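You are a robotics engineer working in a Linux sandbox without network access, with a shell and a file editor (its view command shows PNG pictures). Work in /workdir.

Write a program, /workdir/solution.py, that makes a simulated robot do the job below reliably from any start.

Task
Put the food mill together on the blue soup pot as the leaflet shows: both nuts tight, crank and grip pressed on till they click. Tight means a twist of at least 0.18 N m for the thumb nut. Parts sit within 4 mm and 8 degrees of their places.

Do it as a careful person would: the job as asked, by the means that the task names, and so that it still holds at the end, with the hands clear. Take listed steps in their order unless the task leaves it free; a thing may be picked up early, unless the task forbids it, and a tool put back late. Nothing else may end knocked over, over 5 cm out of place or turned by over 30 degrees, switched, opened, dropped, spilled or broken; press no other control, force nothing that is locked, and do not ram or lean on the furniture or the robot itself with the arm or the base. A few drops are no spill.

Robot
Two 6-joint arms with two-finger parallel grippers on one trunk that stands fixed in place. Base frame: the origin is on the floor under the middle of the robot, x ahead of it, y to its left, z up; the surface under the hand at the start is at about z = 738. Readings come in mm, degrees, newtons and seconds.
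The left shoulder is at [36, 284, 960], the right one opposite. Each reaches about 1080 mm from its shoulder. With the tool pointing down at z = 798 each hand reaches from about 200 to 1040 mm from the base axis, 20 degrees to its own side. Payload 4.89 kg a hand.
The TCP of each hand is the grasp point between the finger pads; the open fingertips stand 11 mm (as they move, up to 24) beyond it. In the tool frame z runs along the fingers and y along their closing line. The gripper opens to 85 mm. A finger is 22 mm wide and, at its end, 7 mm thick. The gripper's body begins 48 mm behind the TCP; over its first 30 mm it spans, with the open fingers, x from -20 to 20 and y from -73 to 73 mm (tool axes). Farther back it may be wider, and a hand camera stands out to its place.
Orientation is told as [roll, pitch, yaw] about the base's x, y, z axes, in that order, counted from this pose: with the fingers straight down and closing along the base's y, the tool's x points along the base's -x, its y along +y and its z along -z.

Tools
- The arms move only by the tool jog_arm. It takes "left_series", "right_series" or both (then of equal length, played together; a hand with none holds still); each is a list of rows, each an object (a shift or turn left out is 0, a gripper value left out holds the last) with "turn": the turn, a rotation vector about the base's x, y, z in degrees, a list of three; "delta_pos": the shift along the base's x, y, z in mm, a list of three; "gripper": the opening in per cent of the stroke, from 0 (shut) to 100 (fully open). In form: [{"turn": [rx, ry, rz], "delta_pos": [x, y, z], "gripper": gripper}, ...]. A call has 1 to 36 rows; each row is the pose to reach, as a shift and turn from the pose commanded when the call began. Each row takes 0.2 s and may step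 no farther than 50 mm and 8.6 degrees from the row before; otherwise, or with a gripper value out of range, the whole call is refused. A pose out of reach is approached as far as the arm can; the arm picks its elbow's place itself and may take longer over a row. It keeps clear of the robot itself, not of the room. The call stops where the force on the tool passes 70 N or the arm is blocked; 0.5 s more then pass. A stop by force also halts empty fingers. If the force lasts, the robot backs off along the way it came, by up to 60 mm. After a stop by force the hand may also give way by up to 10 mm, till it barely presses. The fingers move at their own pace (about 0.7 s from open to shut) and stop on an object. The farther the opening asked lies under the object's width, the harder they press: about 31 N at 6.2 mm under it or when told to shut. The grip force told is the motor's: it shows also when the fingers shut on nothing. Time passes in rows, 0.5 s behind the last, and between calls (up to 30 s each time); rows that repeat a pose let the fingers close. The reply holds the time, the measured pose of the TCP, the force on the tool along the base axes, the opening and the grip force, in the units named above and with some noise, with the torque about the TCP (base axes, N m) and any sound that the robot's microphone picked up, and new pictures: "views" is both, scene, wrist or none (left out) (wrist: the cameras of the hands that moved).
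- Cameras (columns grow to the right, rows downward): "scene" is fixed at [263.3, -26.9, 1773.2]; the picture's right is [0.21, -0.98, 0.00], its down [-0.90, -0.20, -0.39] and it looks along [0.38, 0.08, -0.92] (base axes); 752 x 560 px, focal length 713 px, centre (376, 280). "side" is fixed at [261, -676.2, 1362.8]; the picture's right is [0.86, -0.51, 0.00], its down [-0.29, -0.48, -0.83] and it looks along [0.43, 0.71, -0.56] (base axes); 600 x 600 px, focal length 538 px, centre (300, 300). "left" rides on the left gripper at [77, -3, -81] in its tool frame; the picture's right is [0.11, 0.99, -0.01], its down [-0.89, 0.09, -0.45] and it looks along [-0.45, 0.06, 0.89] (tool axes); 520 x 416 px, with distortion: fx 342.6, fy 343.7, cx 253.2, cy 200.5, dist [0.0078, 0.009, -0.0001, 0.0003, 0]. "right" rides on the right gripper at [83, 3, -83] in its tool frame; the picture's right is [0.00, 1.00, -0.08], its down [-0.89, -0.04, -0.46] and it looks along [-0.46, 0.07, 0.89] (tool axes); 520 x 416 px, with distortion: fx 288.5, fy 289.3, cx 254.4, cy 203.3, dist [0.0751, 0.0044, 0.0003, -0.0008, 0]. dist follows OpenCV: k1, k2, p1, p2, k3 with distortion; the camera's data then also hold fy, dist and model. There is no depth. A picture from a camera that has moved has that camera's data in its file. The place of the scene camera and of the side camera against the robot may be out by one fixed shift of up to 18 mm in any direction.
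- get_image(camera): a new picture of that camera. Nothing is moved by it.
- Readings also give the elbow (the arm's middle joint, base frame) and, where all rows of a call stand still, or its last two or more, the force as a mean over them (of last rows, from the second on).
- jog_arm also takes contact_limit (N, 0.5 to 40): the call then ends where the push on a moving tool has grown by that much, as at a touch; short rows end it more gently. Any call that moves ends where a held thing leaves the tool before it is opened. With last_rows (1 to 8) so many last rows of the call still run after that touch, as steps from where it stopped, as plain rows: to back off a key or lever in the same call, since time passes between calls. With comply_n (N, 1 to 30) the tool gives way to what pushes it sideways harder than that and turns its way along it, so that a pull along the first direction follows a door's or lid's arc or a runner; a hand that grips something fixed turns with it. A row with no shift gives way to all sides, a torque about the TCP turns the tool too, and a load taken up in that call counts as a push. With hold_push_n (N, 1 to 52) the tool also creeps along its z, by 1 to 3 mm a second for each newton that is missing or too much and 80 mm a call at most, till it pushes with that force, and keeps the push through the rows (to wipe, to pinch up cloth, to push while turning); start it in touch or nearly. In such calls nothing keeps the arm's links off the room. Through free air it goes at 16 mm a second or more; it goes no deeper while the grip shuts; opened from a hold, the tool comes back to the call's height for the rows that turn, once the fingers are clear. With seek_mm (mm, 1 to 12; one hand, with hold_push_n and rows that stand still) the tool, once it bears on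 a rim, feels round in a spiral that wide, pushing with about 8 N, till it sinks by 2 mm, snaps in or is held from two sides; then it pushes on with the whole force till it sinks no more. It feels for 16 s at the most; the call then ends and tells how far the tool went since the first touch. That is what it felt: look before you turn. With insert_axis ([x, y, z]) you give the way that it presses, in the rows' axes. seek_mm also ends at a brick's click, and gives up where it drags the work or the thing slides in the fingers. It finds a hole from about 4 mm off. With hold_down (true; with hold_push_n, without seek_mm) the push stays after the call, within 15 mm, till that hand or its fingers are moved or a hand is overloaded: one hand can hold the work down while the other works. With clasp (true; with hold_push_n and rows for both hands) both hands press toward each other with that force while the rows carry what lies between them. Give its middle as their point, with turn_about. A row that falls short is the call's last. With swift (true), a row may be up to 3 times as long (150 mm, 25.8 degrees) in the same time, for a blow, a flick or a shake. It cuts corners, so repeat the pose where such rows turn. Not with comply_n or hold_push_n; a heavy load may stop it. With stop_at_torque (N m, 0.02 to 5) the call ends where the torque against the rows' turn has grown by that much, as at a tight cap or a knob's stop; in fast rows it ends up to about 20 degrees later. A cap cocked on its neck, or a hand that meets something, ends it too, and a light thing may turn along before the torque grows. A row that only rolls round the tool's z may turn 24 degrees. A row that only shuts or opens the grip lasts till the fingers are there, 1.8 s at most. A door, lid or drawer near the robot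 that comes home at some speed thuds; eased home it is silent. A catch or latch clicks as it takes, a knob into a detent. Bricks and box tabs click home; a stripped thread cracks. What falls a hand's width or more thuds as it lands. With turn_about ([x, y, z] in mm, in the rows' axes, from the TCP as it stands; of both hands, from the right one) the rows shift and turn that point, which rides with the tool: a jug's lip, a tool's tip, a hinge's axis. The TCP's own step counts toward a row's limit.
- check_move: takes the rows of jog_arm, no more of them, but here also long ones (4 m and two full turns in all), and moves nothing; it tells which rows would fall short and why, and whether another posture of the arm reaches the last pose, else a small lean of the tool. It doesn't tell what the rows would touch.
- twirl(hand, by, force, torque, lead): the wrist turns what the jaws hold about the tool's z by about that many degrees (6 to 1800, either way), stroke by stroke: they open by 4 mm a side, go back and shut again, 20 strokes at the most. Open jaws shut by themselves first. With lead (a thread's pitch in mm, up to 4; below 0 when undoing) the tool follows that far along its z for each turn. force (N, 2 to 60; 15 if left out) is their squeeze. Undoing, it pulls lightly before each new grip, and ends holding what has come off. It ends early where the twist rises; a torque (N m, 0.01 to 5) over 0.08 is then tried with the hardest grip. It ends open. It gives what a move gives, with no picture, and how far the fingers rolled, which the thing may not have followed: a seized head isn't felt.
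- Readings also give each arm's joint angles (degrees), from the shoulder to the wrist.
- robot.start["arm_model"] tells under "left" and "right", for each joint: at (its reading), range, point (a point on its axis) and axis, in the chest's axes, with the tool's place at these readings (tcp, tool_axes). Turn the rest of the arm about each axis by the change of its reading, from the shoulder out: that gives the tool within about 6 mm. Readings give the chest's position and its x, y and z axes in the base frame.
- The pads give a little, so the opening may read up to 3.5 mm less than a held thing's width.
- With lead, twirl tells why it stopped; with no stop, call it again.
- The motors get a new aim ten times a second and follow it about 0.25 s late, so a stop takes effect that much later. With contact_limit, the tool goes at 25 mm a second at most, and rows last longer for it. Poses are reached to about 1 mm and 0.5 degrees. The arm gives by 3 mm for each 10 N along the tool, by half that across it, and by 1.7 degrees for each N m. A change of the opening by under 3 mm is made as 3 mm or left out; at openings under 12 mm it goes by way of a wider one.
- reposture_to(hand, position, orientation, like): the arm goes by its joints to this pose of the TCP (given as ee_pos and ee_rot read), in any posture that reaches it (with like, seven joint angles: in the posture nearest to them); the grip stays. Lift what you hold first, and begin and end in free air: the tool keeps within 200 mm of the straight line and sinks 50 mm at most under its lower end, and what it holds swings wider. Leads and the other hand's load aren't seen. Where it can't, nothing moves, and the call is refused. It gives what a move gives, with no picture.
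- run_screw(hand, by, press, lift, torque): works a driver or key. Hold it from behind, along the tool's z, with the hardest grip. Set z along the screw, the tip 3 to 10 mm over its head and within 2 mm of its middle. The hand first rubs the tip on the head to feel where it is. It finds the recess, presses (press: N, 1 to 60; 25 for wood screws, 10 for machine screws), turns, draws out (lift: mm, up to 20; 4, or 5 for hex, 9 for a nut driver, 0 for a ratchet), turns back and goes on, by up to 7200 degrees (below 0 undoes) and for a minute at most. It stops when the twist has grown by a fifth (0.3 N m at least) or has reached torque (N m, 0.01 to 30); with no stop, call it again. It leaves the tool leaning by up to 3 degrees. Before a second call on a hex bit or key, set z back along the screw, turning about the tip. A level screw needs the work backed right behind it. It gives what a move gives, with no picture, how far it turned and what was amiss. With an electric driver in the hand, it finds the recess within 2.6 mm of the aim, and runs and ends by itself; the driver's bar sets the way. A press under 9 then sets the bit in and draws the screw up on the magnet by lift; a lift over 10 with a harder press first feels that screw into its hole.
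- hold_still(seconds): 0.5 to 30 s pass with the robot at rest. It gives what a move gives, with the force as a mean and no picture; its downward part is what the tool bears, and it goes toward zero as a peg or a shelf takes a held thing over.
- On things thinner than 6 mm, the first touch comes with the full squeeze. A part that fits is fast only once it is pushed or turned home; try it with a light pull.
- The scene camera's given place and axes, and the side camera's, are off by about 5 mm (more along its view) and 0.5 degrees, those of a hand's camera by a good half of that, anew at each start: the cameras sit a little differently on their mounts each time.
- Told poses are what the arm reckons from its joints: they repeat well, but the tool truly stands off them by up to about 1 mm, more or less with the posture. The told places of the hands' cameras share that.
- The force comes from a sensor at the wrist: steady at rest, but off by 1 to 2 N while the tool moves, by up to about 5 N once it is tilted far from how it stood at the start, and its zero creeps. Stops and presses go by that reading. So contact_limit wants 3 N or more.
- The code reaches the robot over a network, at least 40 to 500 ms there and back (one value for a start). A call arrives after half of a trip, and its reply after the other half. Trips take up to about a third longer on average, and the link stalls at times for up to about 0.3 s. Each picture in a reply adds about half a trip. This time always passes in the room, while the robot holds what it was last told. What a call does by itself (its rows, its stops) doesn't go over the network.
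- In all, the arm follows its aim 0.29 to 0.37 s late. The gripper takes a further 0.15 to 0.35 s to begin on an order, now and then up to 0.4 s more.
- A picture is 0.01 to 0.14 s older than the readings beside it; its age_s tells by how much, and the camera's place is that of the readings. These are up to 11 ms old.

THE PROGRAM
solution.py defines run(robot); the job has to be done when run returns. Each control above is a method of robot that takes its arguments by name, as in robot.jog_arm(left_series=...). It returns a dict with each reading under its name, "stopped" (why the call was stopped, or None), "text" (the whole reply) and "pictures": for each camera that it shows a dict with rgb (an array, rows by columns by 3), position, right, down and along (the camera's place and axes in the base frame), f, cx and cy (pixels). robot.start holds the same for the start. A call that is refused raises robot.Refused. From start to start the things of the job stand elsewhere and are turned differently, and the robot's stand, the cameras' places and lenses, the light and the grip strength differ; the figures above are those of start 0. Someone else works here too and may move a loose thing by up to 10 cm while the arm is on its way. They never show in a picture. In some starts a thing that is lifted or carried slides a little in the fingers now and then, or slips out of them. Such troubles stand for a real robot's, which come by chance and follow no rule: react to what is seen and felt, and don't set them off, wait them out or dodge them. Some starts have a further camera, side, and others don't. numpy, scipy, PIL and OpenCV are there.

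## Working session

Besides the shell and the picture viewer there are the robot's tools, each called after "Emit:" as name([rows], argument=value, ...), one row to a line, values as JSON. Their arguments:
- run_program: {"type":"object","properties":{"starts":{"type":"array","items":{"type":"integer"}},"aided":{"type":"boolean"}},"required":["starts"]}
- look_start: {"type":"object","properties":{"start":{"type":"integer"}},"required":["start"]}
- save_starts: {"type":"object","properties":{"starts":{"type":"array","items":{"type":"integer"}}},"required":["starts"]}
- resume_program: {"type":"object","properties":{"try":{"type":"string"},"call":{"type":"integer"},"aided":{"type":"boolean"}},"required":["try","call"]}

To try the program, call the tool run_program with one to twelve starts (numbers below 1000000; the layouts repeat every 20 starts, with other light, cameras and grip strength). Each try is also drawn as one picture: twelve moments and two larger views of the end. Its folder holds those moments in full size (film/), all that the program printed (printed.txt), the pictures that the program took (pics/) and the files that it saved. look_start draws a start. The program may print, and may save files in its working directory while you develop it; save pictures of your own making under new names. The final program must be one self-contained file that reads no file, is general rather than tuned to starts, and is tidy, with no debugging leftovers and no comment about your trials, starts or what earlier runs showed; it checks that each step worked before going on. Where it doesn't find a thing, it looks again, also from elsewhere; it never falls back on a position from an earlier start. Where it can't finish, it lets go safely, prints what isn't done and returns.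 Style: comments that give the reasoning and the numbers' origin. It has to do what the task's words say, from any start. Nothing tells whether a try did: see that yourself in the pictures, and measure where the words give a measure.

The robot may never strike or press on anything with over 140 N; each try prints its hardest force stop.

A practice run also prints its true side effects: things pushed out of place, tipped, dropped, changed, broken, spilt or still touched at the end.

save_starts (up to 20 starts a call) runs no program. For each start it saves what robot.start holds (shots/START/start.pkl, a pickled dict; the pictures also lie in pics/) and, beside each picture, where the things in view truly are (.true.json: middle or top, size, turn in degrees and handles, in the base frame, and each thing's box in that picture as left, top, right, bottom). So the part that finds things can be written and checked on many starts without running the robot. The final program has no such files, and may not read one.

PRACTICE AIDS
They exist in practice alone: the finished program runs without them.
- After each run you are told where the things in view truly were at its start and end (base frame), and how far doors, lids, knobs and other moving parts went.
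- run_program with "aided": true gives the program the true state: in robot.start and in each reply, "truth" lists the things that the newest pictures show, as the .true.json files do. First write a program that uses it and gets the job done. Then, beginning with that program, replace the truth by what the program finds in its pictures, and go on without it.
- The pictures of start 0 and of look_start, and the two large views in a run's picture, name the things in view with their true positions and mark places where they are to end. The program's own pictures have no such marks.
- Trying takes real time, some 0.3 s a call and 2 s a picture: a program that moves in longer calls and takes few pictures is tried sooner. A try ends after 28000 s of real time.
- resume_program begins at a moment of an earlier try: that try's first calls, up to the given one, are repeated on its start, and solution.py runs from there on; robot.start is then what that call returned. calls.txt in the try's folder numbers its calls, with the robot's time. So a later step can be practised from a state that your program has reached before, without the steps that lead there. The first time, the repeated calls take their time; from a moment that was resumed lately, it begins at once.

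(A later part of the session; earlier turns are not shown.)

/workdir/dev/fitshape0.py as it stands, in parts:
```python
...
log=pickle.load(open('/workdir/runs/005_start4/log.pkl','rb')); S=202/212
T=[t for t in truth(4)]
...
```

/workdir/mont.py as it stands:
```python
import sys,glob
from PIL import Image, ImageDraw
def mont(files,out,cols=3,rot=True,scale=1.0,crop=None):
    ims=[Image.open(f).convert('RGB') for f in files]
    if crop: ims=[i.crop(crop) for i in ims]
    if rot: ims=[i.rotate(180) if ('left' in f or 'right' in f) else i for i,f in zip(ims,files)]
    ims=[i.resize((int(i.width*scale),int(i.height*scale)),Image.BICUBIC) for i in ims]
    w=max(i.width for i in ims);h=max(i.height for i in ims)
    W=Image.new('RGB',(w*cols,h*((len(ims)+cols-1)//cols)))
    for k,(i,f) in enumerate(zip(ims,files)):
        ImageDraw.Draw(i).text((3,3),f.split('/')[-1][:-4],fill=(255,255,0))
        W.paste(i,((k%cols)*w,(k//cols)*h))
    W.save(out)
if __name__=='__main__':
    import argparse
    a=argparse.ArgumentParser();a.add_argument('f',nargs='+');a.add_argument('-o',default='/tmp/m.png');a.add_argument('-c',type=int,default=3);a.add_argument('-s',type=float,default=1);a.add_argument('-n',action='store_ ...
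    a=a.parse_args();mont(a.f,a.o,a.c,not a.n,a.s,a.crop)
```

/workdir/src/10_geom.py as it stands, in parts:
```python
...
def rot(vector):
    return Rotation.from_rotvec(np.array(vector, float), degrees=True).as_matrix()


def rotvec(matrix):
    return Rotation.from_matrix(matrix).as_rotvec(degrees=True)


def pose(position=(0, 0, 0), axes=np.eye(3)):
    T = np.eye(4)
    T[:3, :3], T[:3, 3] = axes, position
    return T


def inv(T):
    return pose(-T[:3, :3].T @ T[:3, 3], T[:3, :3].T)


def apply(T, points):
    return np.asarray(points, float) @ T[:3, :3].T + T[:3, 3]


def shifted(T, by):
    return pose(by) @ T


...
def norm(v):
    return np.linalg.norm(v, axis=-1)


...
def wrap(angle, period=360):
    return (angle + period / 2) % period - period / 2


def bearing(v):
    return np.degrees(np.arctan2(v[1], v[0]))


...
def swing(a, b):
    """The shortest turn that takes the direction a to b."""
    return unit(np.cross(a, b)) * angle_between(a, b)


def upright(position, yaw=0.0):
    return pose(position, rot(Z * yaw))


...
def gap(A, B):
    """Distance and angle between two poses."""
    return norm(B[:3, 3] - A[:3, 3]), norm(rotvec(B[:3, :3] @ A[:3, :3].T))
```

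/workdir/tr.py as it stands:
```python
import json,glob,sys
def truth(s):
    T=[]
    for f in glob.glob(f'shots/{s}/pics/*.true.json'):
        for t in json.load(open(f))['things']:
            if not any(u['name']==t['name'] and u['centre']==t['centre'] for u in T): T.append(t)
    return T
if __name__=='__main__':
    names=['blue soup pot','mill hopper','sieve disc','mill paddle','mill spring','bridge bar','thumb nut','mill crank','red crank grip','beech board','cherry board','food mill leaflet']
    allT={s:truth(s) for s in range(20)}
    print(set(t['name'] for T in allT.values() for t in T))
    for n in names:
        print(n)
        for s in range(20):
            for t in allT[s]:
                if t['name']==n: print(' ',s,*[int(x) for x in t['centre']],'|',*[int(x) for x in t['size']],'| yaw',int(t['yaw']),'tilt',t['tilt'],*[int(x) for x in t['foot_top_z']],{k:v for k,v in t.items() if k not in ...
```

View /tmp/m.png

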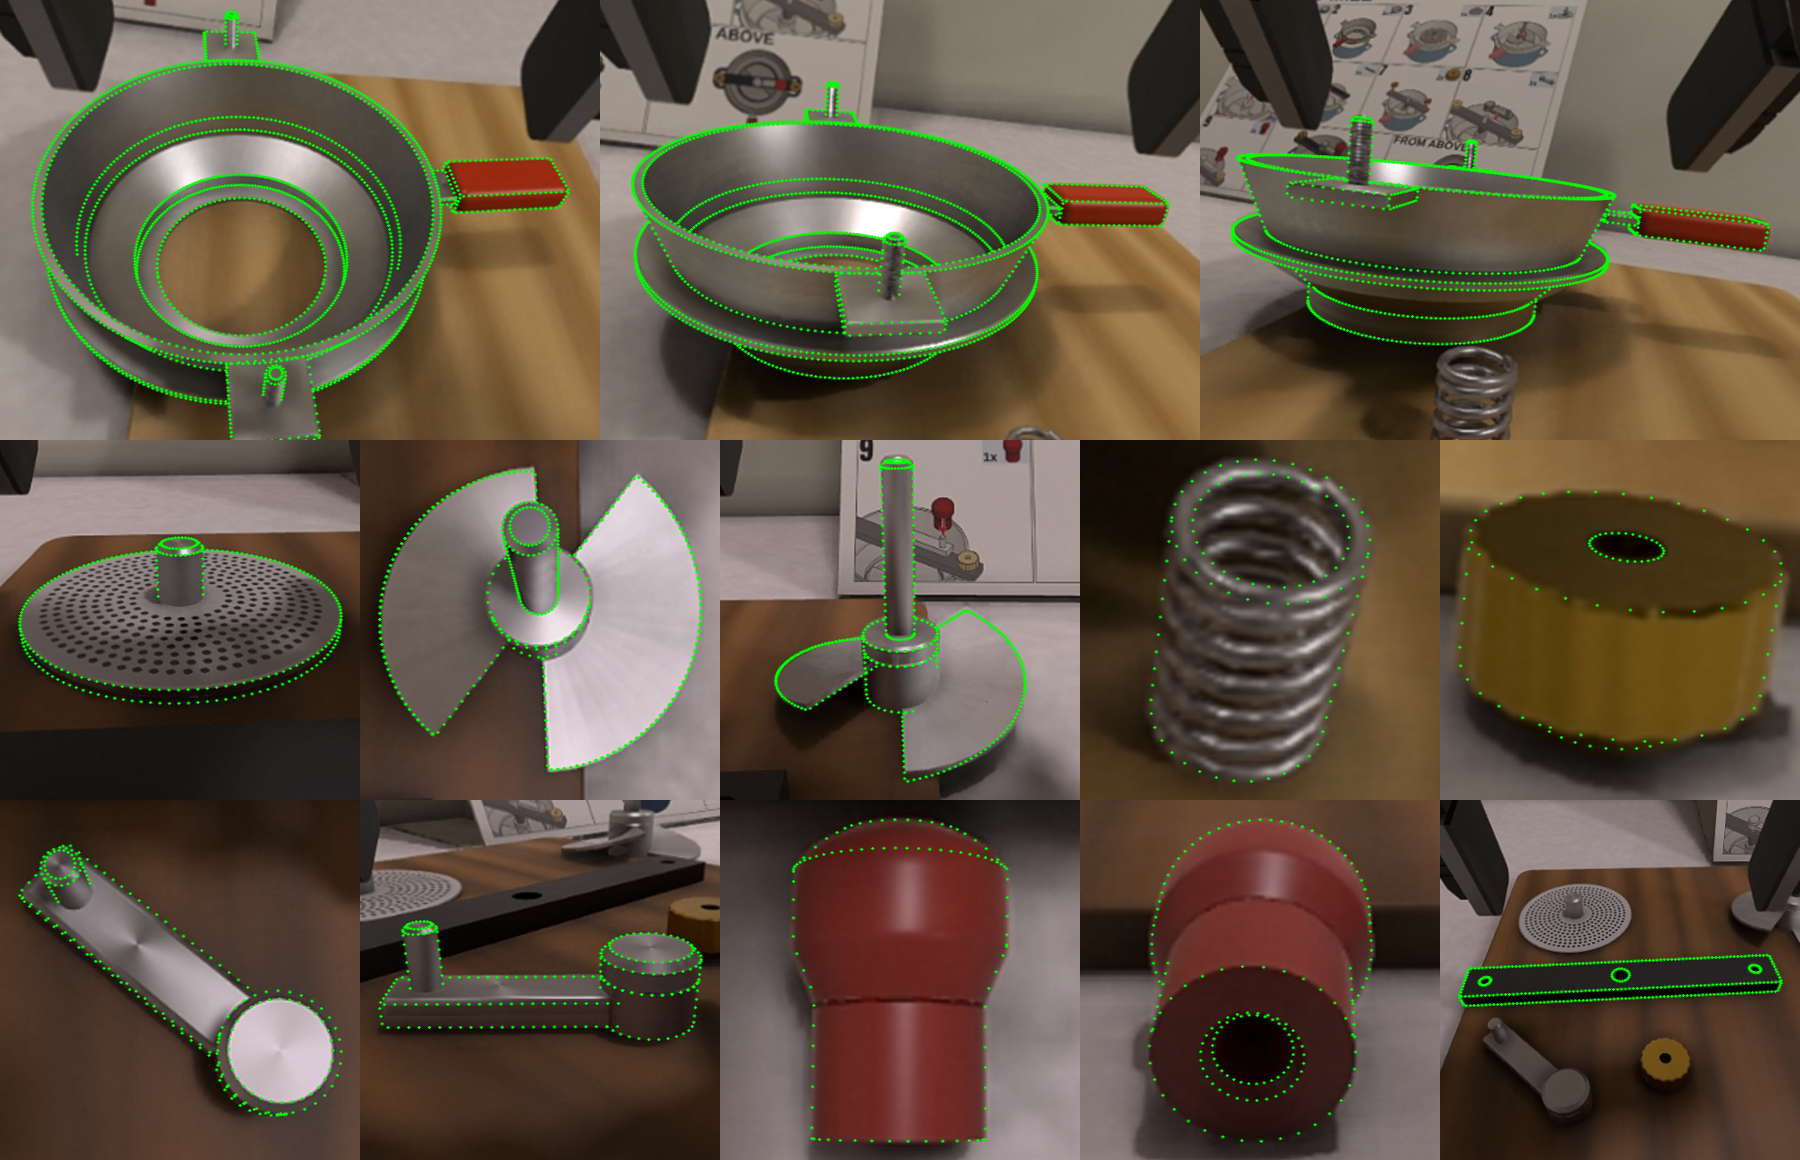

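```bash
cd /workdir
cat > dev/arm0.py <<'E'
import pickle
DOWN = np.diag([-1., 1, -1])
def tip(w): return 10.5 + np.sqrt(57**2 - (w / 2 - 5)**2) - 43
class Arm:
    def __init__(s, robot, side):
        s.robot, s.side = robot, side; s.sign = 1 if side == 'left' else -1
        s.base = np.array([60, 420. * s.sign, 960]); s.read(robot.start)
    def read(s, o):
        g = lambda k: np.array(o[f'{s.side}_{k}'])
        s.T = pose(g('ee_pos'), Rotation.from_euler('xyz', g('ee_rot'), degrees=True).as_matrix() @ DOWN)
        s.F, s.M, s.w, s.o = g('ft_force'), g('torque'), g('width'), o
        return o
    def say(s, what):
        o = s.o; extra = [l for l in o['text'].split('\n') if not l.startswith(('left_', 'right_', 'chest', 'time_s')) and 'joints allow' not in l]
        print(what, o['time_s'], o[s.side+'_ee_pos'], o[s.side+'_ee_rot'], 'F', s.F, 'M', s.M, 'w', s.w, o[s.side + '_finger_force'], *extra)
    def split(s, T):
        lean = swing(-Z, T[:3, 2]); w = T[:3, 3] - 242 * T[:3, 2] - s.base
        head = bearing(w) + s.sign * np.degrees(np.arcsin(134 / norm(w[:2])))
        yaw = bearing(rot(-lean) @ -T[:3, 0])
        return np.r_[T[:3, 3], lean, head + wrap(yaw - head)]
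    def jog(s, poses, g=None, **k):
        rows = [dict(delta_pos=(T[:3, 3] - s.T[:3, 3]).tolist(), turn=rotvec(T[:3, :3] @ s.T[:3, :3].T).tolist()) for T in poses]
        if g is not None:
            for r in rows: r['gripper'] = g / .85
        return s.read(s.robot.jog_arm(**{s.side + '_series': rows}, **k))
    def go(s, T, g=None, step=35, **k):
        a, b = s.split(s.T), s.split(T); d = b - a
        n = max(1, int(np.ceil(max(norm(d[:3]) / step, (norm(d[3:6]) + abs(d[6])) / 7.5))))
        P = [pose(q[:3], rot(q[3:6]) @ rot(Z * q[6]) @ DOWN) for q in (a + d * (i + 1) / n for i in range(n))]
        for i in range(0, n, 36):
            o = s.jog(P[i:i + 36], g, **k)
            if o['stopped']:
                if not k: s.say('STOP')
                return o
        return o
    def settle(s, T):
        for _ in range(3):
            s.go(T)
            if gap(T, s.T)[0] < .3: break
    def grip(s, w): return s.jog([s.T] * 2, w)
    def over(s, T, z=960, g=None):
        s.go(shifted(s.T, Z * max(0, z - s.T[2, 3]))); s.go(shifted(T, Z * max(0, z - T[2, 3])), g)
    def park(s): s.over(pose([480, 330 * s.sign, 1030], DOWN))
    def touch(s, d, f=4, way=-Z): return s.go(shifted(s.T, way * d), step=max(2, d / 30), contact_limit=f)
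    def still(s, t=.6): return s.read(s.robot.hold_still(seconds=t))
CEN = dict(pot=(0, 0, 38), hopper=(0, -31, 39), disc=(0, 0, 10.5), paddle=(0, 0, 43), spring=(0, 0, 13.5), bar=(0, 0, 5), nut=(0, 0, 7.5), crank=(27, 0, 12.5), grip=(0, 0, 20))
def true(o, k, S, i=0):
    t = [t for t in o['truth'] if t['name'].endswith(k)][i]
    R = rot(Z * t['yaw'])
    return pose(t['centre'] - R @ CEN[k] * S, R)
def tell(o, *ks):
    for t in o['truth']:
        if t['name'].split()[-1] in ks: print('   TRUE', t['name'], t['centre'], t['yaw'], t['tilt'])
def down(p, yaw=0): return pose(p, rot(Z * yaw) @ DOWN)
E
cat src/10_geom.py dev/arm0.py - > solution.py <<'E'
def run(robot):
    L,R=Arm(robot,'left'),Arm(robot,'right'); S=202/212
    L.park();R.park()
    o=robot.get_image(camera='scene')
    # noise and fingertip
    R.over(down([450,-150,800]),g=0);R.go(down([450,-150,775]))
    for i in range(3): R.still(.5);R.say('still')
    for i in range(3): R.go(down([450,-150,775]));R.say('corr')
    R.touch(30);R.say('table');R.still();R.say('still')
    R.go(shifted(R.T,-Z*2));R.say('2 deeper')
    R.go(down([450,-150,775]),g=40);R.grip(40);R.touch(30);R.say('table40')
    pot=true(o,'pot',S);hop=true(o,'hopper',S)
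    a=50
    G=upright([0,0,0],a)@pose(np.array([78.8,0,60])*S,rot(Y*17.5)@rot(-Z*90)@DOWN)@pose([0,0,-4])
    R.over(hop@G,g=26);R.settle(hop@G@pose([0,0,-30]));R.go(hop@G,step=4,contact_limit=5);R.say('at hop');R.grip(0);R.say('grip')
    R.go(shifted(R.T,Z*30),step=6);R.still();R.say('lift');tell(R.o,'hopper')
    seat=pot@upright(Z*46*S,180)
    R.over(seat@G,z=930);tell(R.o,'hopper');R.settle(shifted(seat@G,Z*25));R.touch(35);R.say('set');print((seat@G)[:3,3]);tell(R.o,'hopper')
    R.grip(22);R.go(R.T@pose([0,0,-40]),step=10);tell(R.o,'hopper','pot');R.park()
    hop=true(R.o,'hopper',S);print(hop[:3,3])
    def put(A,k,zt,w,zs,yaw=None,i=0,at=(0,0),hover=25,op=14):
        P=true(A.o,k,S,i); G=down(Z*(zt*S+tip(w)),yaw if yaw is not None else 0)
        if yaw is None: P=pose(P[:3,3]); seat=pose(apply(hop,np.array([*at,zs])*S))
        else: seat=hop@pose(np.array([*at,zs])*S)
        A.over(P@G,g=w+op);A.settle(shifted(P@G,Z*30));A.go(P@G,step=5,contact_limit=5);A.settle(P@G);A.grip(0);A.say('grip '+k)
        A.go(shifted(A.T,Z*30),step=6);A.still();A.say('lift');robot.get_image(camera=A.side)
        A.over(seat@G);A.settle(shifted(seat@G,Z*hover));robot.get_image(camera=A.side);A.touch(hover+4);A.say('set');print('   short',(A.T-seat@G)[:3,3].round(1));tell(A.o,k)
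        if A.T[2,3]-(seat@G)[2,3]>3:
            A.jog([A.T]*5,hold_push_n=8,seek_mm=3);A.say('seek');print('   short',(A.T-seat@G)[:3,3].round(1))
        A.grip(w+8);A.go(shifted(A.T,Z*50),step=10);tell(A.o,k)
    put(L,'disc',6,13,3,hover=15)
    put(L,'paddle',60,10,6,yaw=0)
    L.park()
    put(R,'spring',8,17,31.5,hover=68)
    R.park()
    put(L,'bar',1,25,60,yaw=180,hover=40)
    robot.get_image(camera='scene');L.still()
E
```

```text
(no output)
```

Emit:
run_program(starts=[4], aided=true)

```text
start 4: the program ran to its end; ended at 204 s after 126 calls; force stops 0; side effects: none; picture: runs/006_start4/film.png
truly, at the start (base frame, mm): blue soup pot middle [638.0, -14.0, 769.0], turned -143.0 degrees; mill hopper middle [683.0, -286.0, 780.0], turned 11.0 degrees; sieve disc middle [787.0, 289.0, 753.0], turned 75.0 degrees; mill paddle middle [778.0, 123.0, 784.0], turned 2.0 degrees; mill spring middle [575.0, -315.0, 756.0], turned -39.0 degrees; bridge bar middle [712.0, 252.0, 748.0], turned 92.0 degrees; thumb nut middle [648.0, 229.0, 750.0], turned 61.0 degrees; thumb nut middle [520.0, -295.0, 740.0], turned 153.0 degrees; mill crank middle [647.0, 297.0, 755.0], turned 50.0 degrees; red crank grip middle [544.0, 172.0, 745.0], turned 126.0 degrees; beech board middle [688.0, -335.0, 738.0], turned -85.0 degrees; cherry board middle [719.0, 232.0, 738.0], turned -90.0 degrees; food mill leaflet middle [969.0, -50.0, 864.0], turned -92.0 degrees
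truly, at the end (base frame, mm): blue soup pot middle [638.0, -14.0, 769.0], turned -143.0 degrees; mill hopper middle [657.0, -37.0, 813.0], turned 38.0 degrees; sieve disc middle [638.0, -14.0, 789.0], turned 75.0 degrees; mill paddle middle [639.0, -14.0, 823.0], turned 39.0 degrees; mill spring middle [639.0, -14.0, 820.0], turned -39.0 degrees; bridge bar middle [639.0, -14.0, 838.0], turned 38.0 degrees; thumb nut middle [648.0, 229.0, 750.0], turned 61.0 degrees; thumb nut middle [520.0, -295.0, 740.0], turned 153.0 degrees; mill crank middle [647.0, 297.0, 755.0], turned 50.0 degrees; red crank grip middle [544.0, 172.0, 745.0], turned 126.0 degrees; cherry board middle [719.0, 232.0, 738.0], turned -90.0 degrees; food mill leaflet middle [969.0, -50.0, 864.0], turned -92.0 degrees; beech board middle [688.0, -335.0, 738.0], turned -85.0 degrees
69.0] -143.0 0
   TRUE mill hopper [657.0, -37.0, 813.0] 38.0 0
[638.81475397 -13.72394651 775.83962264]
grip disc 77.0 [787.2, 289.0, 773.0] [0.1, -0.2, 0.0] F [ 0.4  0.3 -0.1] M [-0.01  0.05  0.02] w 12.8 43.4
lift 80.2 [786.8, 289.2, 803.0] [0.1, -0.2, 0.0] F [ 0.3  0.4 -0.8] M [-0.05  0.04 -0.02] w 12.8 44.1
set 92.2 [638.6, -14.3, 809.1] [-0.3, 0.2, 0.0] F [ 0.1 -0.7  0.7] M [ 0.07  0.   -0.01] w 12.8 43.9 stopped in row 10 (left hand): the force on the tool changed by as much as was asked; the commanded pose now lies on the row's line, as far along as the tool got
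   short [-0.2 -0.6  0.2]
   TRUE sieve disc [638.0, -14.0, 789.0] 75.0 0
   TRUE sieve disc [638.0, -14.0, 789.0] 75.0 0
grip paddle 109.7 [778.3, 123.2, 824.9] [-0.1, -0.2, 1.9] F [ 0.1 -0.2  0.4] M [0.   0.01 0.  ] w 9.6 43.5
lift 112.9 [778.1, 123.3, 854.4] [-0.1, -0.2, 1.9] F [ 0.4  0.3 -1.1] M [-0.05  0.05 -0.01] w 9.6 43.7
set 122.6 [639.0, -14.5, 863.2] [0.0, -0.2, 38.2] F [0.3 0.  0.4] M [0.02 0.02 0.01] w 9.6 43.6 stopped in row 15 (left hand): the force on the tool changed by as much as was asked; the commanded pose now lies on the row's line, as far along as the tool got
   short [ 0.2 -0.8 -0. ]
   TRUE mill paddle [639.0, -14.0, 823.0] 39.0 0
   TRUE mill paddle [639.0, -14.0, 823.0] 39.0 0
grip spring 142.8 [574.8, -315.2, 776.2] [-0.1, 0.3, -0.1] F [0.2 0.3 0.7] M [-0.07  0.02  0.  ] w 16.8 43.4
lift 146.0 [574.6, -314.9, 805.0] [-0.1, 0.3, -0.1] F [ 0.2  0.4 -0.2] M [-0.06  0.03 -0.02] w 16.8 44.0
set 161.2 [638.6, -13.0, 839.6] [-0.4, 0.2, -0.1] F [-0.3  0.2  1.6] M [-0.06 -0.01 -0.02] w 16.8 43.6 stopped in row 30 (right hand): the force on the tool changed by as much as was asked; the commanded pose now lies on the row's line, as far along as the tool got
   short [-0.2  0.7  1.7]
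   TRUE mill spring [639.0, -14.0, 820.0] -39.0 0
   TRUE mill spring [639.0, -14.0, 820.0] -40.0 0
grip bar 181.9 [711.9, 252.1, 768.2] [-0.4, -0.1, -87.9] F [ 0.1 -0.5  0.4] M [0.12 0.03 0.01] w 24.8 43.7
lift 185.1 [711.7, 252.1, 797.7] [-0.4, -0.1, -87.9] F [ 0.2 -0.1 -0.6] M [ 0.    0.02 -0.01] w 24.8 43.5
set 198.8 [639.0, -14.4, 858.3] [-0.1, -0.1, -142.0] F [-0.6 -0.2  1.5] M [-0.06  0.08  0.  ] w 24.8 43.7 stopped in row 22 (left hand): the force on the tool changed by as much as was asked; the commanded pose now lies on the row's line, as far along as the tool got
   short [ 0.2 -0.7  0.3]
   TRUE bridge bar [639.0, -14.0, 838.0] 38.0 0
   TRUE bridge bar [639.0, -14.0, 838.0] 38.0 0
```

```bash
cd /workdir; head -22 runs/006_start4/printed.txt | cut -c1-150; tail -2 runs/006_start4/calls.txt; python3 mont.py $(ls runs/006_start4/pics/*t.png | tail -8) -c 4 -s 0.8
```

```text
still 12.9 [450.3, -149.9, 776.0] [0.1, -0.1, 0.0] F [ 0.2 -0.1  0.6] M [0.01 0.02 0.  ] w 0.0 34.4
still 14.1 [450.2, -150.0, 775.9] [0.1, -0.1, 0.0] F [0.2 0.  0.9] M [-0.01  0.01  0.  ] w 0.0 34.8
still 15.4 [450.2, -149.9, 775.9] [0.1, -0.1, 0.0] F [ 0.2 -0.1  0.8] M [0.   0.01 0.  ] w 0.0 34.8
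corr 16.4 [450.5, -149.9, 775.2] [0.1, -0.1, 0.0] F [-0.1  0.1  0.6] M [-0.04 -0.02  0.01] w 0.0 34.3
corr 17.5 [449.3, -150.2, 774.9] [0.1, -0.1, 0.0] F [0.  0.1 0.5] M [-0.02 -0.01  0.01] w 0.0 34.3
corr 18.5 [450.4, -150.0, 774.8] [0.1, -0.1, 0.0] F [-0.2 -0.3  0.3] M [ 0.03 -0.04  0.01] w 0.0 34.0
table 21.4 [450.2, -149.9, 756.5] [0.1, -0.1, 0.0] F [0.3 0.5 0.6] M [-0.06  0.02  0.01] w 0.0 34.7 stopped in row 11 (right hand): the force on the t
still 22.8 [450.3, -149.9, 756.5] [0.1, -0.1, 0.0] F [0.3 0.3 0.3] M [-0.05  0.05  0.02] w 0.0 34.5
2 deeper 23.8 [450.3, -149.9, 756.5] [0.1, -0.1, 0.0] F [-1.  -0.3  5.7] M [-0.08  0.09  0.02] w 0.0 34.6
table40 29.6 [449.9, -149.9, 755.1] [0.0, 0.4, 0.0] F [ 0.2 -0.1  0.8] M [-0.01 -0.01  0.  ] w 40.0 0.0 stopped in row 11 (right hand): the force on t
at hop 40.1 [714.3, -190.1, 804.2] [-18.0, -0.1, -29.0] F [-0.6  1.6  0.3] M [-0.19 -0.12  0.05] w 26.0 0.0
grip 41.8 [714.6, -189.8, 804.8] [-18.6, -0.1, -29.3] F [-2.1  2.   2.7] M [-0.57  0.02 -0.07] w 3.2 39.6
lift 45.0 [715.0, -190.1, 834.1] [-17.8, 0.0, -29.0] F [-0.9  1.7 -2.6] M [-0.07 -0.21  0.07] w 3.2 39.4
   TRUE mill hopper [685.0, -286.0, 805.0] 12.0 3
   TRUE mill hopper [657.0, -36.0, 900.0] 38.0 4
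set 55.8 [642.0, 62.2, 840.6] [-18.4, 0.0, -3.1] F [-1.3  1.4  0.2] M [-0.3  -0.23  0.04] w 3.2 40.0 stopped in row 15 (right hand): the force on the 
[641.99249249  62.18129497 837.60732063]
   TRUE mill hopper [657.0, -37.0, 814.0] 38.0 1
   TRUE blue soup pot [638.0, -14.0, 769.0] -143.0 0
   TRUE mill hopper [657.0, -37.0, 813.0] 38.0 0
[638.81475397 -13.72394651 775.83962264]
grip disc 77.0 [787.2, 289.0, 773.0] [0.1, -0.2, 0.0] F [ 0.4  0.3 -0.1] M [-0.01  0.05  0.02] w 12.8 43.4
125 202.3 s get_image
126 203.8 s hold_still
```

View /tmp/m.png

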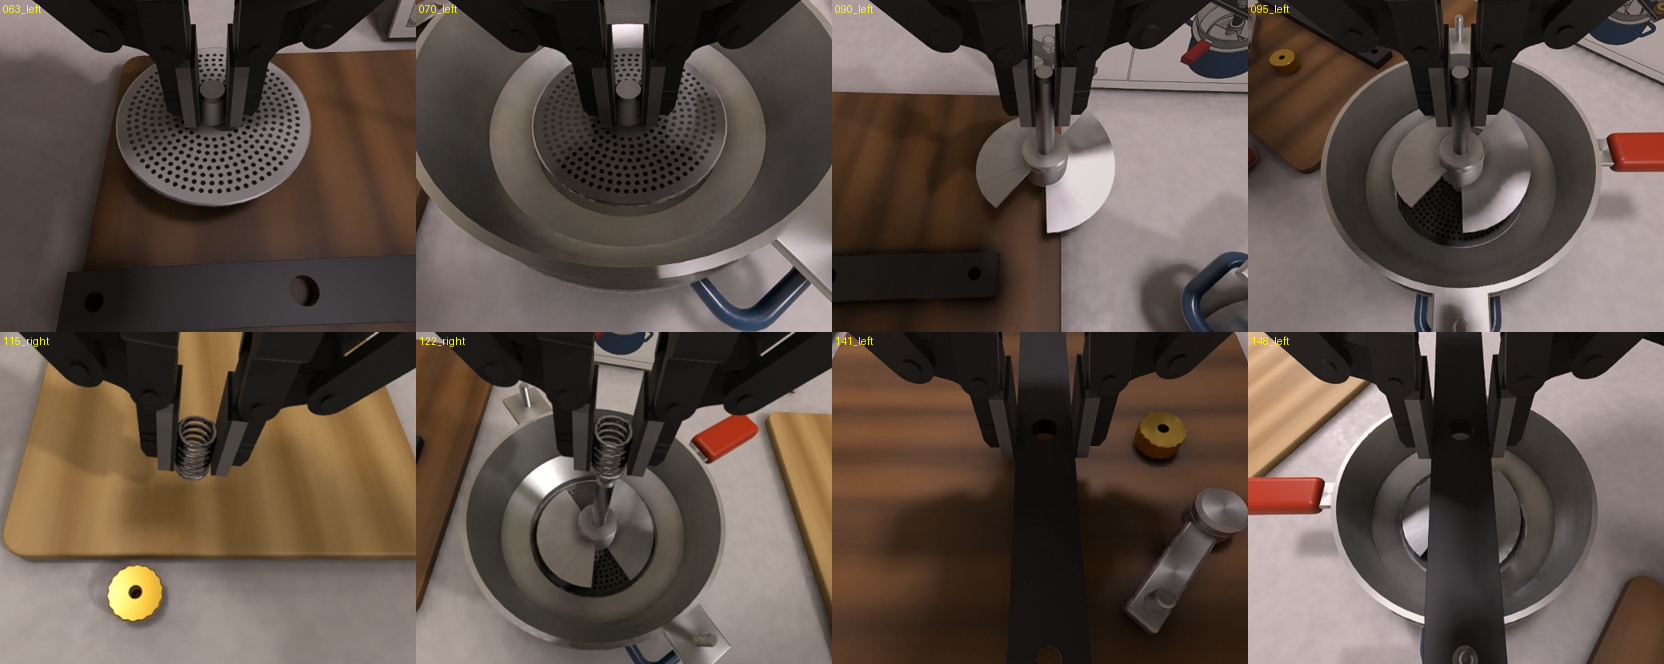

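```bash
cd /workdir && sed -i 's/return 10.5 + np.sqrt/return 9.8 + np.sqrt/' dev/arm0.py
cat src/10_geom.py dev/arm0.py - > solution.py <<'E'
def run(robot):
    L,R=Arm(robot,'left'),Arm(robot,'right'); S=202/212
    hop=true(L.o,'hopper',S); hop[:3,3]=[638.6,-13.9,776]
    o0=L.o
    p0=R.T[:3,3].copy();c=np.zeros(3);E=[]
    for d in [(0,0,0)]*3+[(.3,0,0)]*4+[(-.3,0,0)]*4+[(0,0,-10)]*4+[(0,.5,0),(0,-.5,0),(0,0,10),(30,0,0),(0,0,0)]:
        R.read(robot.jog_arm(right_series=[dict(delta_pos=list(d))]));c+=d;E.append(f'{d}{(R.T[:3,3]-p0-c).round(1)}')
    print(*E)
    def take(A,k,zt,w,yaw=None,i=0,op=14):
        P=true(o0,k,S,i); G=down(Z*(zt*S+tip(w)),yaw if yaw is not None else 0)
        if yaw is None: P=pose(P[:3,3])
        A.over(P@G,g=w+op);A.go(shifted(P@G,Z*30));A.go(P@G,step=5,contact_limit=5);A.grip(0);A.say('grip '+k)
        G=inv(P)@A.T
        A.go(shifted(A.T,Z*30),step=6);robot.get_image(camera=A.side)
        return G
    G=take(L,'nut',4,25)
    seat=pose(apply(hop,np.array([92,0,70])*S))
    L.over(seat@G);L.go(shifted(seat@G,Z*15));L.touch(18);L.say('set');print('   short',(L.T-seat@G)[:3,3].round(1));tell(L.o,'nut')
    robot.get_image(camera='left')
    for i in range(8):
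        L.read(robot.twirl(hand='left',by=360,lead=1,torque=.22));L.say('twirl');tell(L.o,'nut','hopper')
        if i==0: robot.get_image(camera='left')
E
```

```text
(no output)
```

Emit:
resume_program(try="006_start4", call=126, aided=true)

```text
start 4: the program ran to its end; ended at 466 s after 41 calls; force stops 0; side effects: none; picture: runs/007_start4/film.png
truly, at the start (base frame, mm): blue soup pot middle [638.0, -14.0, 769.0], turned -143.0 degrees; mill hopper middle [683.0, -286.0, 780.0], turned 11.0 degrees; sieve disc middle [787.0, 289.0, 753.0], turned 75.0 degrees; mill paddle middle [778.0, 123.0, 784.0], turned 2.0 degrees; mill spring middle [575.0, -315.0, 756.0], turned -39.0 degrees; bridge bar middle [712.0, 252.0, 748.0], turned 92.0 degrees; thumb nut middle [648.0, 229.0, 750.0], turned 61.0 degrees; thumb nut middle [520.0, -295.0, 740.0], turned 153.0 degrees; mill crank middle [647.0, 297.0, 755.0], turned 50.0 degrees; red crank grip middle [544.0, 172.0, 745.0], turned 126.0 degrees; beech board middle [688.0, -335.0, 738.0], turned -85.0 degrees; cherry board middle [719.0, 232.0, 738.0], turned -90.0 degrees; food mill leaflet middle [969.0, -50.0, 864.0], turned -92.0 degrees
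truly, at the end (base frame, mm): blue soup pot middle [636.0, -7.0, 769.0], turned -146.0 degrees; mill hopper middle [653.0, -35.0, 813.0], turned 33.0 degrees; sieve disc middle [636.0, -10.0, 789.0], turned 70.0 degrees; mill paddle middle [636.0, -11.0, 823.0], turned 35.0 degrees; mill spring middle [636.0, -10.0, 820.0], turned -43.0 degrees; bridge bar middle [636.0, -10.0, 838.0], turned 33.0 degrees; thumb nut middle [710.0, 38.0, 850.0], turned -148.0 degrees; thumb nut middle [520.0, -295.0, 740.0], turned 153.0 degrees; mill crank middle [647.0, 297.0, 755.0], turned 50.0 degrees; red crank grip middle [544.0, 172.0, 745.0], turned 126.0 degrees; cherry board middle [719.0, 232.0, 738.0], turned -90.0 degrees; food mill leaflet middle [969.0, -50.0, 864.0], turned -92.0 degrees; beech board middle [688.0, -335.0, 738.0], turned -85.0 degrees
along as the tool got
   short [ 0.5 -0.7  6. ]
   TRUE thumb nut [708.0, 40.0, 856.0] 61.0 0
   TRUE thumb nut [520.0, -295.0, 740.0] 153.0 0
twirl 277.3 [708.5, 39.4, 875.2] [0.0, -0.1, -0.3] F [0.  0.1 0.2] M [-0.02  0.    0.  ] w 38.4 0.3 fingers rolled: 360.0 strokes: 4
   TRUE mill hopper [657.0, -37.0, 813.0] 37.0 0
   TRUE thumb nut [709.0, 40.0, 855.0] 61.0 0
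   TRUE thumb nut [520.0, -295.0, 740.0] 153.0 0
twirl 307.7 [708.8, 39.0, 874.4] [0.2, -0.3, -0.3] F [-0.2  0.3 -0.4] M [-0.05 -0.03  0.  ] w 38.4 0.1 fingers rolled: 360.0 strokes: 4
   TRUE mill hopper [657.0, -37.0, 813.0] 37.0 0
   TRUE thumb nut [709.0, 40.0, 854.0] 61.0 0
   TRUE thumb nut [520.0, -295.0, 740.0] 153.0 0
twirl 337.1 [710.4, 38.3, 874.0] [0.5, 0.2, -0.4] F [-0.3  0.2  0. ] M [-0.02 -0.05  0.01] w 38.4 0.0 fingers rolled: 360.0 strokes: 4
   TRUE mill hopper [657.0, -37.0, 813.0] 36.0 0
   TRUE thumb nut [709.0, 39.0, 853.0] 62.0 0
   TRUE thumb nut [520.0, -295.0, 740.0] 153.0 0
twirl 367.1 [710.1, 39.3, 873.8] [1.3, 0.4, -0.3] F [-0.2 -0.2  0.3] M [ 0.03 -0.03  0.  ] w 38.4 0.1 fingers rolled: 360.0 strokes: 4
   TRUE mill hopper [657.0, -36.0, 813.0] 36.0 0
   TRUE thumb nut [710.0, 40.0, 852.0] 63.0 0
   TRUE thumb nut [520.0, -295.0, 740.0] 153.0 0
twirl 396.8 [709.7, 39.0, 873.8] [2.1, 0.6, -0.6] F [-0.3  0.  -0.4] M [ 0.01 -0.04  0.01] w 38.4 0.0 fingers rolled: 360.0 strokes: 4
   TRUE mill hopper [657.0, -37.0, 813.0] 36.0 0
   TRUE thumb nut [709.0, 40.0, 851.0] 66.0 0
   TRUE thumb nut [520.0, -295.0, 740.0] 153.0 0
twirl 427.2 [710.3, 38.6, 873.0] [2.7, 0.9, -0.5] F [-0.4 -0.1  0.2] M [ 0.   -0.06  0.  ] w 38.0 0.1 fingers rolled: 360.0 strokes: 4
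   TRUE mill hopper [657.0, -36.0, 813.0] 36.0 0
   TRUE thumb nut [710.0, 40.0, 851.0] 73.0 0
   TRUE thumb nut [520.0, -295.0, 740.0] 153.0 0
twirl 453.3 [709.1, 38.4, 872.8] [2.0, 2.1, -38.2] F [-0.3  0.2  0. ] M [-0.02 -0.05  0.01] w 38.0 0.0 fingers rolled: 195.0 strokes: 4 stopped: the twist at the wrist rose to the torque asked for
   TRUE mill hopper [658.0, -38.0, 813.0] 37.0 0
   TRUE thumb nut [710.0, 39.0, 850.0] -141.0 0
   TRUE thumb nut [520.0, -295.0, 740.0] 153.0 0
twirl 466.2 [708.9, 38.0, 873.0] [0.8, 2.1, -46.7] F [-1.  -0.4  0.5] M [ 0.05 -0.14  0.  ] w 38.0 0.2 fingers rolled: 1.0 strokes: 2 stopped: the twist at the wrist rose to the torque asked for
   TRUE mill hopper [653.0, -35.0, 813.0] 33.0 0
   TRUE thumb nut [710.0, 38.0, 850.0] -148.0 0
   TRUE thumb nut [520.0, -295.0, 740.0] 153.0 0
```

```bash
cd /workdir; head -3 runs/007_start4/printed.txt | cut -c1-700; tail -12 runs/007_start4/calls.txt; python3 -c "
from PIL import Image
i=Image.open('runs/007_start4/film.png');print(i.size)"; ls runs/007_start4/film
```

```text
(0, 0, 0)[0. 0. 0.] (0, 0, 0)[0.  0.1 0. ] (0, 0, 0)[0.  0.1 0. ] (0.3, 0, 0)[-0.3  0.1  0. ] (0.3, 0, 0)[-0.6  0.1  0. ] (0.3, 0, 0)[0.1 0.2 0. ] (0.3, 0, 0)[-0.3  0.2  0.1] (-0.3, 0, 0)[-0.   0.2  0. ] (-0.3, 0, 0)[0.3 0.2 0. ] (-0.3, 0, 0)[-0.3 -0.1  0.1] (-0.3, 0, 0)[ 0.  -0.1  0. ] (0, 0, -10)[-0.3 -0.2  0.3] (0, 0, -10)[-0.2 -0.3 -0.2] (0, 0, -10)[-0.2 -0.3  0.5] (0, 0, -10)[-0.2 -0.2  0.2] (0, 0.5, 0)[-0.2 -0.7  0.1] (0, -0.5, 0)[-0.2 -0.2  0.1] (0, 0, 10)[-0.2 -0.1  0.3] (30, 0, 0)[-0.4  0.1 -0.6] (0, 0, 0)[-0.4 -0.4 -0.3]
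grip nut 236.2 [648.1, 229.5, 770.4] [-0.1, 0.2, 0.2] F [-0.2  0.4  0.7] M [-0.01 -0.05  0.01] w 25.6 43.5
set 247.5 [708.3, 39.9, 876.2] [-0.2, -0.2, 0.2] F [-0.1  0.9  0.3] M [-0.1  -0.01  0.02] w 25.6 44.1 stopped in row 7 (left hand): the force on the tool changed by as much as was asked; the commanded pose now lies on the row's line, as far along as the tool got
156 245.4 s jog_arm
157 247.5 s jog_arm
158 247.7 s get_image
159 277.3 s twirl
160 277.5 s get_image
161 307.7 s twirl
162 337.1 s twirl
163 367.1 s twirl
164 396.8 s twirl
165 427.2 s twirl
166 453.3 s twirl
167 466.2 s twirl
(1280, 1000)
00_0s.png
01_23s.png
02_42s.png
03_68s.png
04_92s.png
05_110s.png
06_139s.png
07_170s.png
08_211s.png
09_277s.png
10_367s.png
11_466s.png
```

View /workdir/runs/007_start4/film.png

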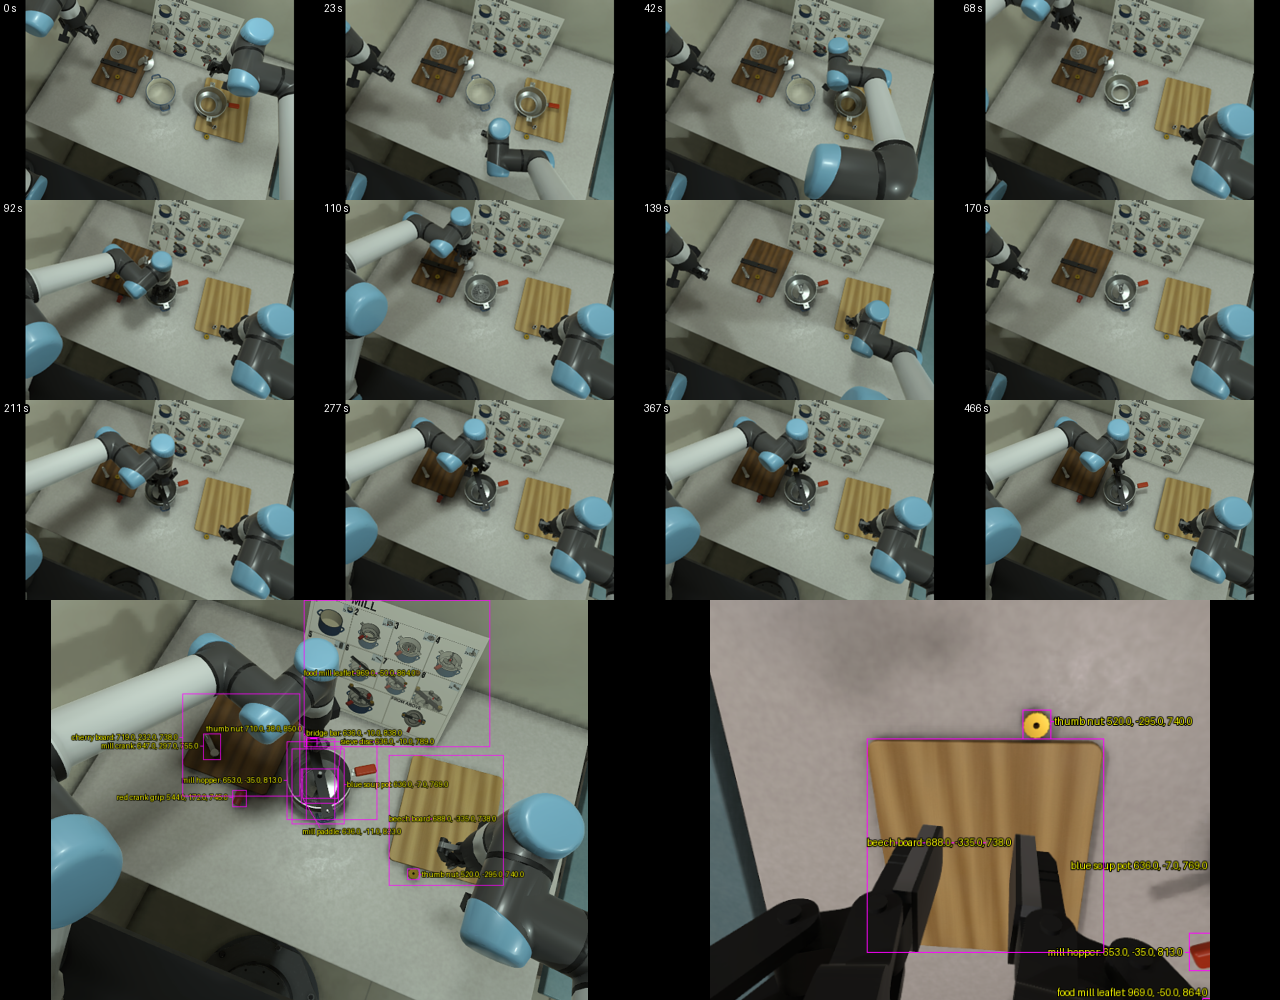

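```bash
cd /workdir
cat src/10_geom.py dev/arm0.py - > solution.py <<'E'
def run(robot):
    L,R=Arm(robot,'left'),Arm(robot,'right'); S=202/212
    print({k:v for k,v in L.o.items() if not k.startswith(('left_','right_','chest','truth','text','pict','arm_m'))})
    n=min((true(L.o,'nut',S,i) for i in (0,1)),key=lambda T:-T[2,3])
    G=down(n[:3,3]+Z*(5+tip(25)),20)
    L.go(G);L.go(G);L.still();L.say('free');L.grip(0);L.still();L.say('shut')
    for i in range(7):
        L.read(robot.jog_arm(left_series=[dict(turn=[0,0,-1])]*4));print(L.o['left_ee_rot'],L.F,L.M,[t['yaw'] for t in L.o['truth'] if t['name'].split()[-1] in('pot','hopper','nut')])
    L.grip(38);L.go(shifted(L.T,Z*50))
    o0=robot.get_image(camera='scene');o0['truth']+=robot.start['truth']
    P=upright(np.array([647,297,755])-rot(Z*50)@CEN['crank']*S,50)
    G=down(Z*(3*S+tip(23)),0)
    L.over(P@G,g=37);L.go(shifted(P@G,Z*30));L.go(P@G,step=5,contact_limit=5);L.grip(0);L.say('grip');G=inv(P)@L.T
    L.go(shifted(L.T,Z*30),step=6);robot.get_image(camera='left')
    L.park();L.o=robot.get_image(camera='scene')
    pad=true(L.o,'paddle',S);hop=true(L.o,'hopper',S)
    seat=pose(pad[:3,3]+Z*74*S,hop[:3,:3])
    def press(seat,G,k):
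        L.over(seat@G);L.go(shifted(seat@G,Z*22));robot.get_image(camera='left');L.touch(25);L.say('set');print('   short',(L.T-seat@G)[:3,3].round(1));tell(L.o,k)
        for i in range(12):
            L.read(robot.jog_arm(left_series=[dict(delta_pos=[0,0,-1.5])]*3));print((L.T-seat@G)[:3,3].round(1),L.F,L.w,{k:v for k,v in L.o.items() if 'sound' in k or 'hear' in k})
            if L.F[2]>45: break
        tell(L.o,k)
        L.read(robot.jog_arm(left_series=[dict(delta_pos=[0,0,L.F[2]*.3])]*3));L.say('eased')
        L.read(robot.jog_arm(left_series=[dict(gripper=45)]*3));L.go(L.T@pose(-Z*50),step=10);tell(L.o,k)
    press(seat,G,'crank')
    L.park();L.o=robot.get_image(camera='scene');cr=true(L.o,'crank',S)
    Rg=rot([1.6,83.5,0]);P=pose(np.array([544,172,745])-Rg@CEN['grip']*S,Rg)
    T=pose(apply(P,Z*29.5*S),rot(Y*43)@DOWN)@pose(-Z*(tip(27)-6.5))
    L.over(T@pose(-Z*40),g=42);L.go(T@pose(-Z*40));L.go(T,step=5,contact_limit=5);L.grip(0);L.say('grip');G=inv(P)@L.T
    L.go(shifted(L.T,Z*30),step=6);robot.get_image(camera='left')
    seat=pose(apply(cr,np.array([56,0,8])*S))
    press(seat,G,'grip')
    L.go(shifted(L.T,[-60,0,60]));robot.get_image(camera='left')
    L.park()
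E
```

```text
(no output)
```

Emit:
resume_program(try="007_start4", call=166, aided=true)

```text
start 4: the program ran to its end; ended at 581 s after 79 calls; force stops 0; side effects: none; picture: runs/008_start4/film.png
truly, at the start (base frame, mm): blue soup pot middle [638.0, -14.0, 769.0], turned -143.0 degrees; mill hopper middle [683.0, -286.0, 780.0], turned 11.0 degrees; sieve disc middle [787.0, 289.0, 753.0], turned 75.0 degrees; mill paddle middle [778.0, 123.0, 784.0], turned 2.0 degrees; mill spring middle [575.0, -315.0, 756.0], turned -39.0 degrees; bridge bar middle [712.0, 252.0, 748.0], turned 92.0 degrees; thumb nut middle [648.0, 229.0, 750.0], turned 61.0 degrees; thumb nut middle [520.0, -295.0, 740.0], turned 153.0 degrees; mill crank middle [647.0, 297.0, 755.0], turned 50.0 degrees; red crank grip middle [544.0, 172.0, 745.0], turned 126.0 degrees; beech board middle [688.0, -335.0, 738.0], turned -85.0 degrees; cherry board middle [719.0, 232.0, 738.0], turned -90.0 degrees; food mill leaflet middle [969.0, -50.0, 864.0], turned -92.0 degrees
truly, at the end (base frame, mm): blue soup pot middle [638.0, -11.0, 769.0], turned -144.0 degrees; mill hopper middle [653.0, -35.0, 813.0], turned 33.0 degrees; sieve disc middle [636.0, -11.0, 789.0], turned 71.0 degrees; mill paddle middle [636.0, -11.0, 823.0], turned 36.0 degrees; mill spring middle [637.0, -11.0, 820.0], turned -42.0 degrees; bridge bar middle [637.0, -10.0, 838.0], turned 33.0 degrees; thumb nut middle [710.0, 38.0, 850.0], turned -148.0 degrees; thumb nut middle [520.0, -295.0, 740.0], turned 153.0 degrees; mill crank middle [657.0, 4.0, 864.0], turned 34.0 degrees; red crank grip middle [680.0, 19.0, 880.0], turned 169.0 degrees; beech board middle [688.0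, -335.0, 738.0], turned -85.0 degrees; cherry board middle [719.0, 232.0, 738.0], turned -90.0 degrees
2 -0.1   0.35] [-144.0, 33.0, -146.0, 153.0]
[-0.1, 0.0, 14.7] [ 0.9 -3.2  0.1] [-0.02 -0.05  0.34] [-144.0, 33.0, -147.0, 153.0]
[-0.1, -0.1, 13.7] [ 0.5 -3.9  0.3] [ 0.05 -0.16  0.33] [-144.0, 33.0, -148.0, 153.0]
grip 485.9 [631.0, 277.1, 769.0] [0.1, 0.0, 49.6] F [-0.8  0.   0.4] M [-0.01 -0.15  0.01] w 22.8 43.7
set 501.8 [636.8, -11.3, 879.5] [0.1, 0.1, 32.5] F [-0.2 -0.1  0.8] M [-0.02 -0.07  0.02] w 22.8 44.0 stopped in row 13 (left hand): the force on the tool changed by as much as was asked; the commanded pose now lies on the row's line, as far along as the tool got
   short [0.3 0.  1.1]
   TRUE mill crank [658.0, 3.0, 865.0] 33.0 0
[0.3 0.  1. ] [-0.1 -0.1  2.8] 22.8 {}
[ 0.4 -0.2  0.9] [-0.6  0.4  7. ] 22.8 {}
[0.3 0.2 0.9] [-0.5 -0.5  8.7] 22.8 {}
[ 0.5 -0.2  0.8] [-1.9  0.7 12.9] 22.8 {}
[ 0.4 -0.1  0.7] [-1.4 -0.7 14.6] 22.8 {}
[ 0.   0.  -0.2] [-2.5 -0.6 16.9] 22.8 {'heard': 'snap'}
[ 0.1 -0.2 -0.2] [-3.8  2.1 19.3] 22.8 {}
[ 0.   0.  -0.3] [-3.2  0.3 22.5] 22.8 {}
[ 0.1  0.  -0.5] [-3.3  1.  24.2] 22.8 {}
[ 0.3  0.1 -2. ] [-3.4  0.7 23.8] 22.8 {}
[ 0.5 -0.1 -3.5] [-3.7  1.  24.3] 22.8 {}
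[ 0.6  0.1 -5.5] [-1.8  1.4 24.3] 22.8 {}
   TRUE mill crank [658.0, 3.0, 864.0] 33.0 0
eased 520.4 [637.2, -11.2, 872.9] [0.0, 0.0, 32.5] F [-1.3  1.2  9.6] M [-0.06 -0.11  0.01] w 22.8 44.3
   TRUE mill crank [658.0, 3.0, 864.0] 33.0 0
grip 540.5 [564.9, 172.3, 758.0] [0.1, 43.0, 0.0] F [-1.2 -0.7 -0.5] M [ 0.08 -0.08  0.02] w 26.4 43.7
set 552.7 [671.5, 19.6, 903.7] [-1.2, -40.4, -0.2] F [-0.4  0.9  3.1] M [-0.11  0.12 -0.12] w 26.4 43.9 stopped in row 13 (left hand): the force on the tool changed by as much as was asked; the commanded pose now lies on the row's line, as far along as the tool got
   short [0.9 0.6 2.7]
   TRUE red crank grip [682.0, 20.0, 881.0] 169.0 1
[0.7 0.8 2.4] [0.  1.2 5.7] 26.4 {}
[0.8 0.8 2.2] [0.  1.4 7.9] 26.4 {}
[0.4 0.8 2. ] [1.4 1.6 9.9] 26.4 {}
[0.6 0.8 1.7] [ 1.5  1.5 12.1] 26.4 {}
[0.9 0.1 0.8] [ 1.4  2.3 13.5] 26.4 {'heard': 'snap'}
[0.8 0.  0.8] [ 1.7  2.4 15.3] 26.4 {}
[ 1.  -0.1  0.6] [ 1.2  2.4 18.7] 26.4 {}
[ 1.2 -0.3  0.4] [ 1.4  2.6 20.4] 26.4 {}
[1.1 0.  0.3] [ 1.4  1.3 21.8] 26.4 {}
[1.5 0.1 0.1] [ 2.2  1.  25.2] 26.4 {}
[ 1.8  0.2 -0.1] [ 2.8  0.6 27.3] 26.4 {}
[ 1.8  0.1 -0.3] [ 3.9  1.7 30.4] 26.4 {}
   TRUE red crank grip [683.0, 19.0, 879.0] 169.0 2
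eased 571.2 [672.2, 19.1, 901.2] [-1.8, -41.4, 0.3] F [ 1.7  0.5 14.4] M [-0.24 -0.22 -0.11] w 26.4 44.0
   TRUE red crank grip [680.0, 19.0, 880.0] 169.0 1
```

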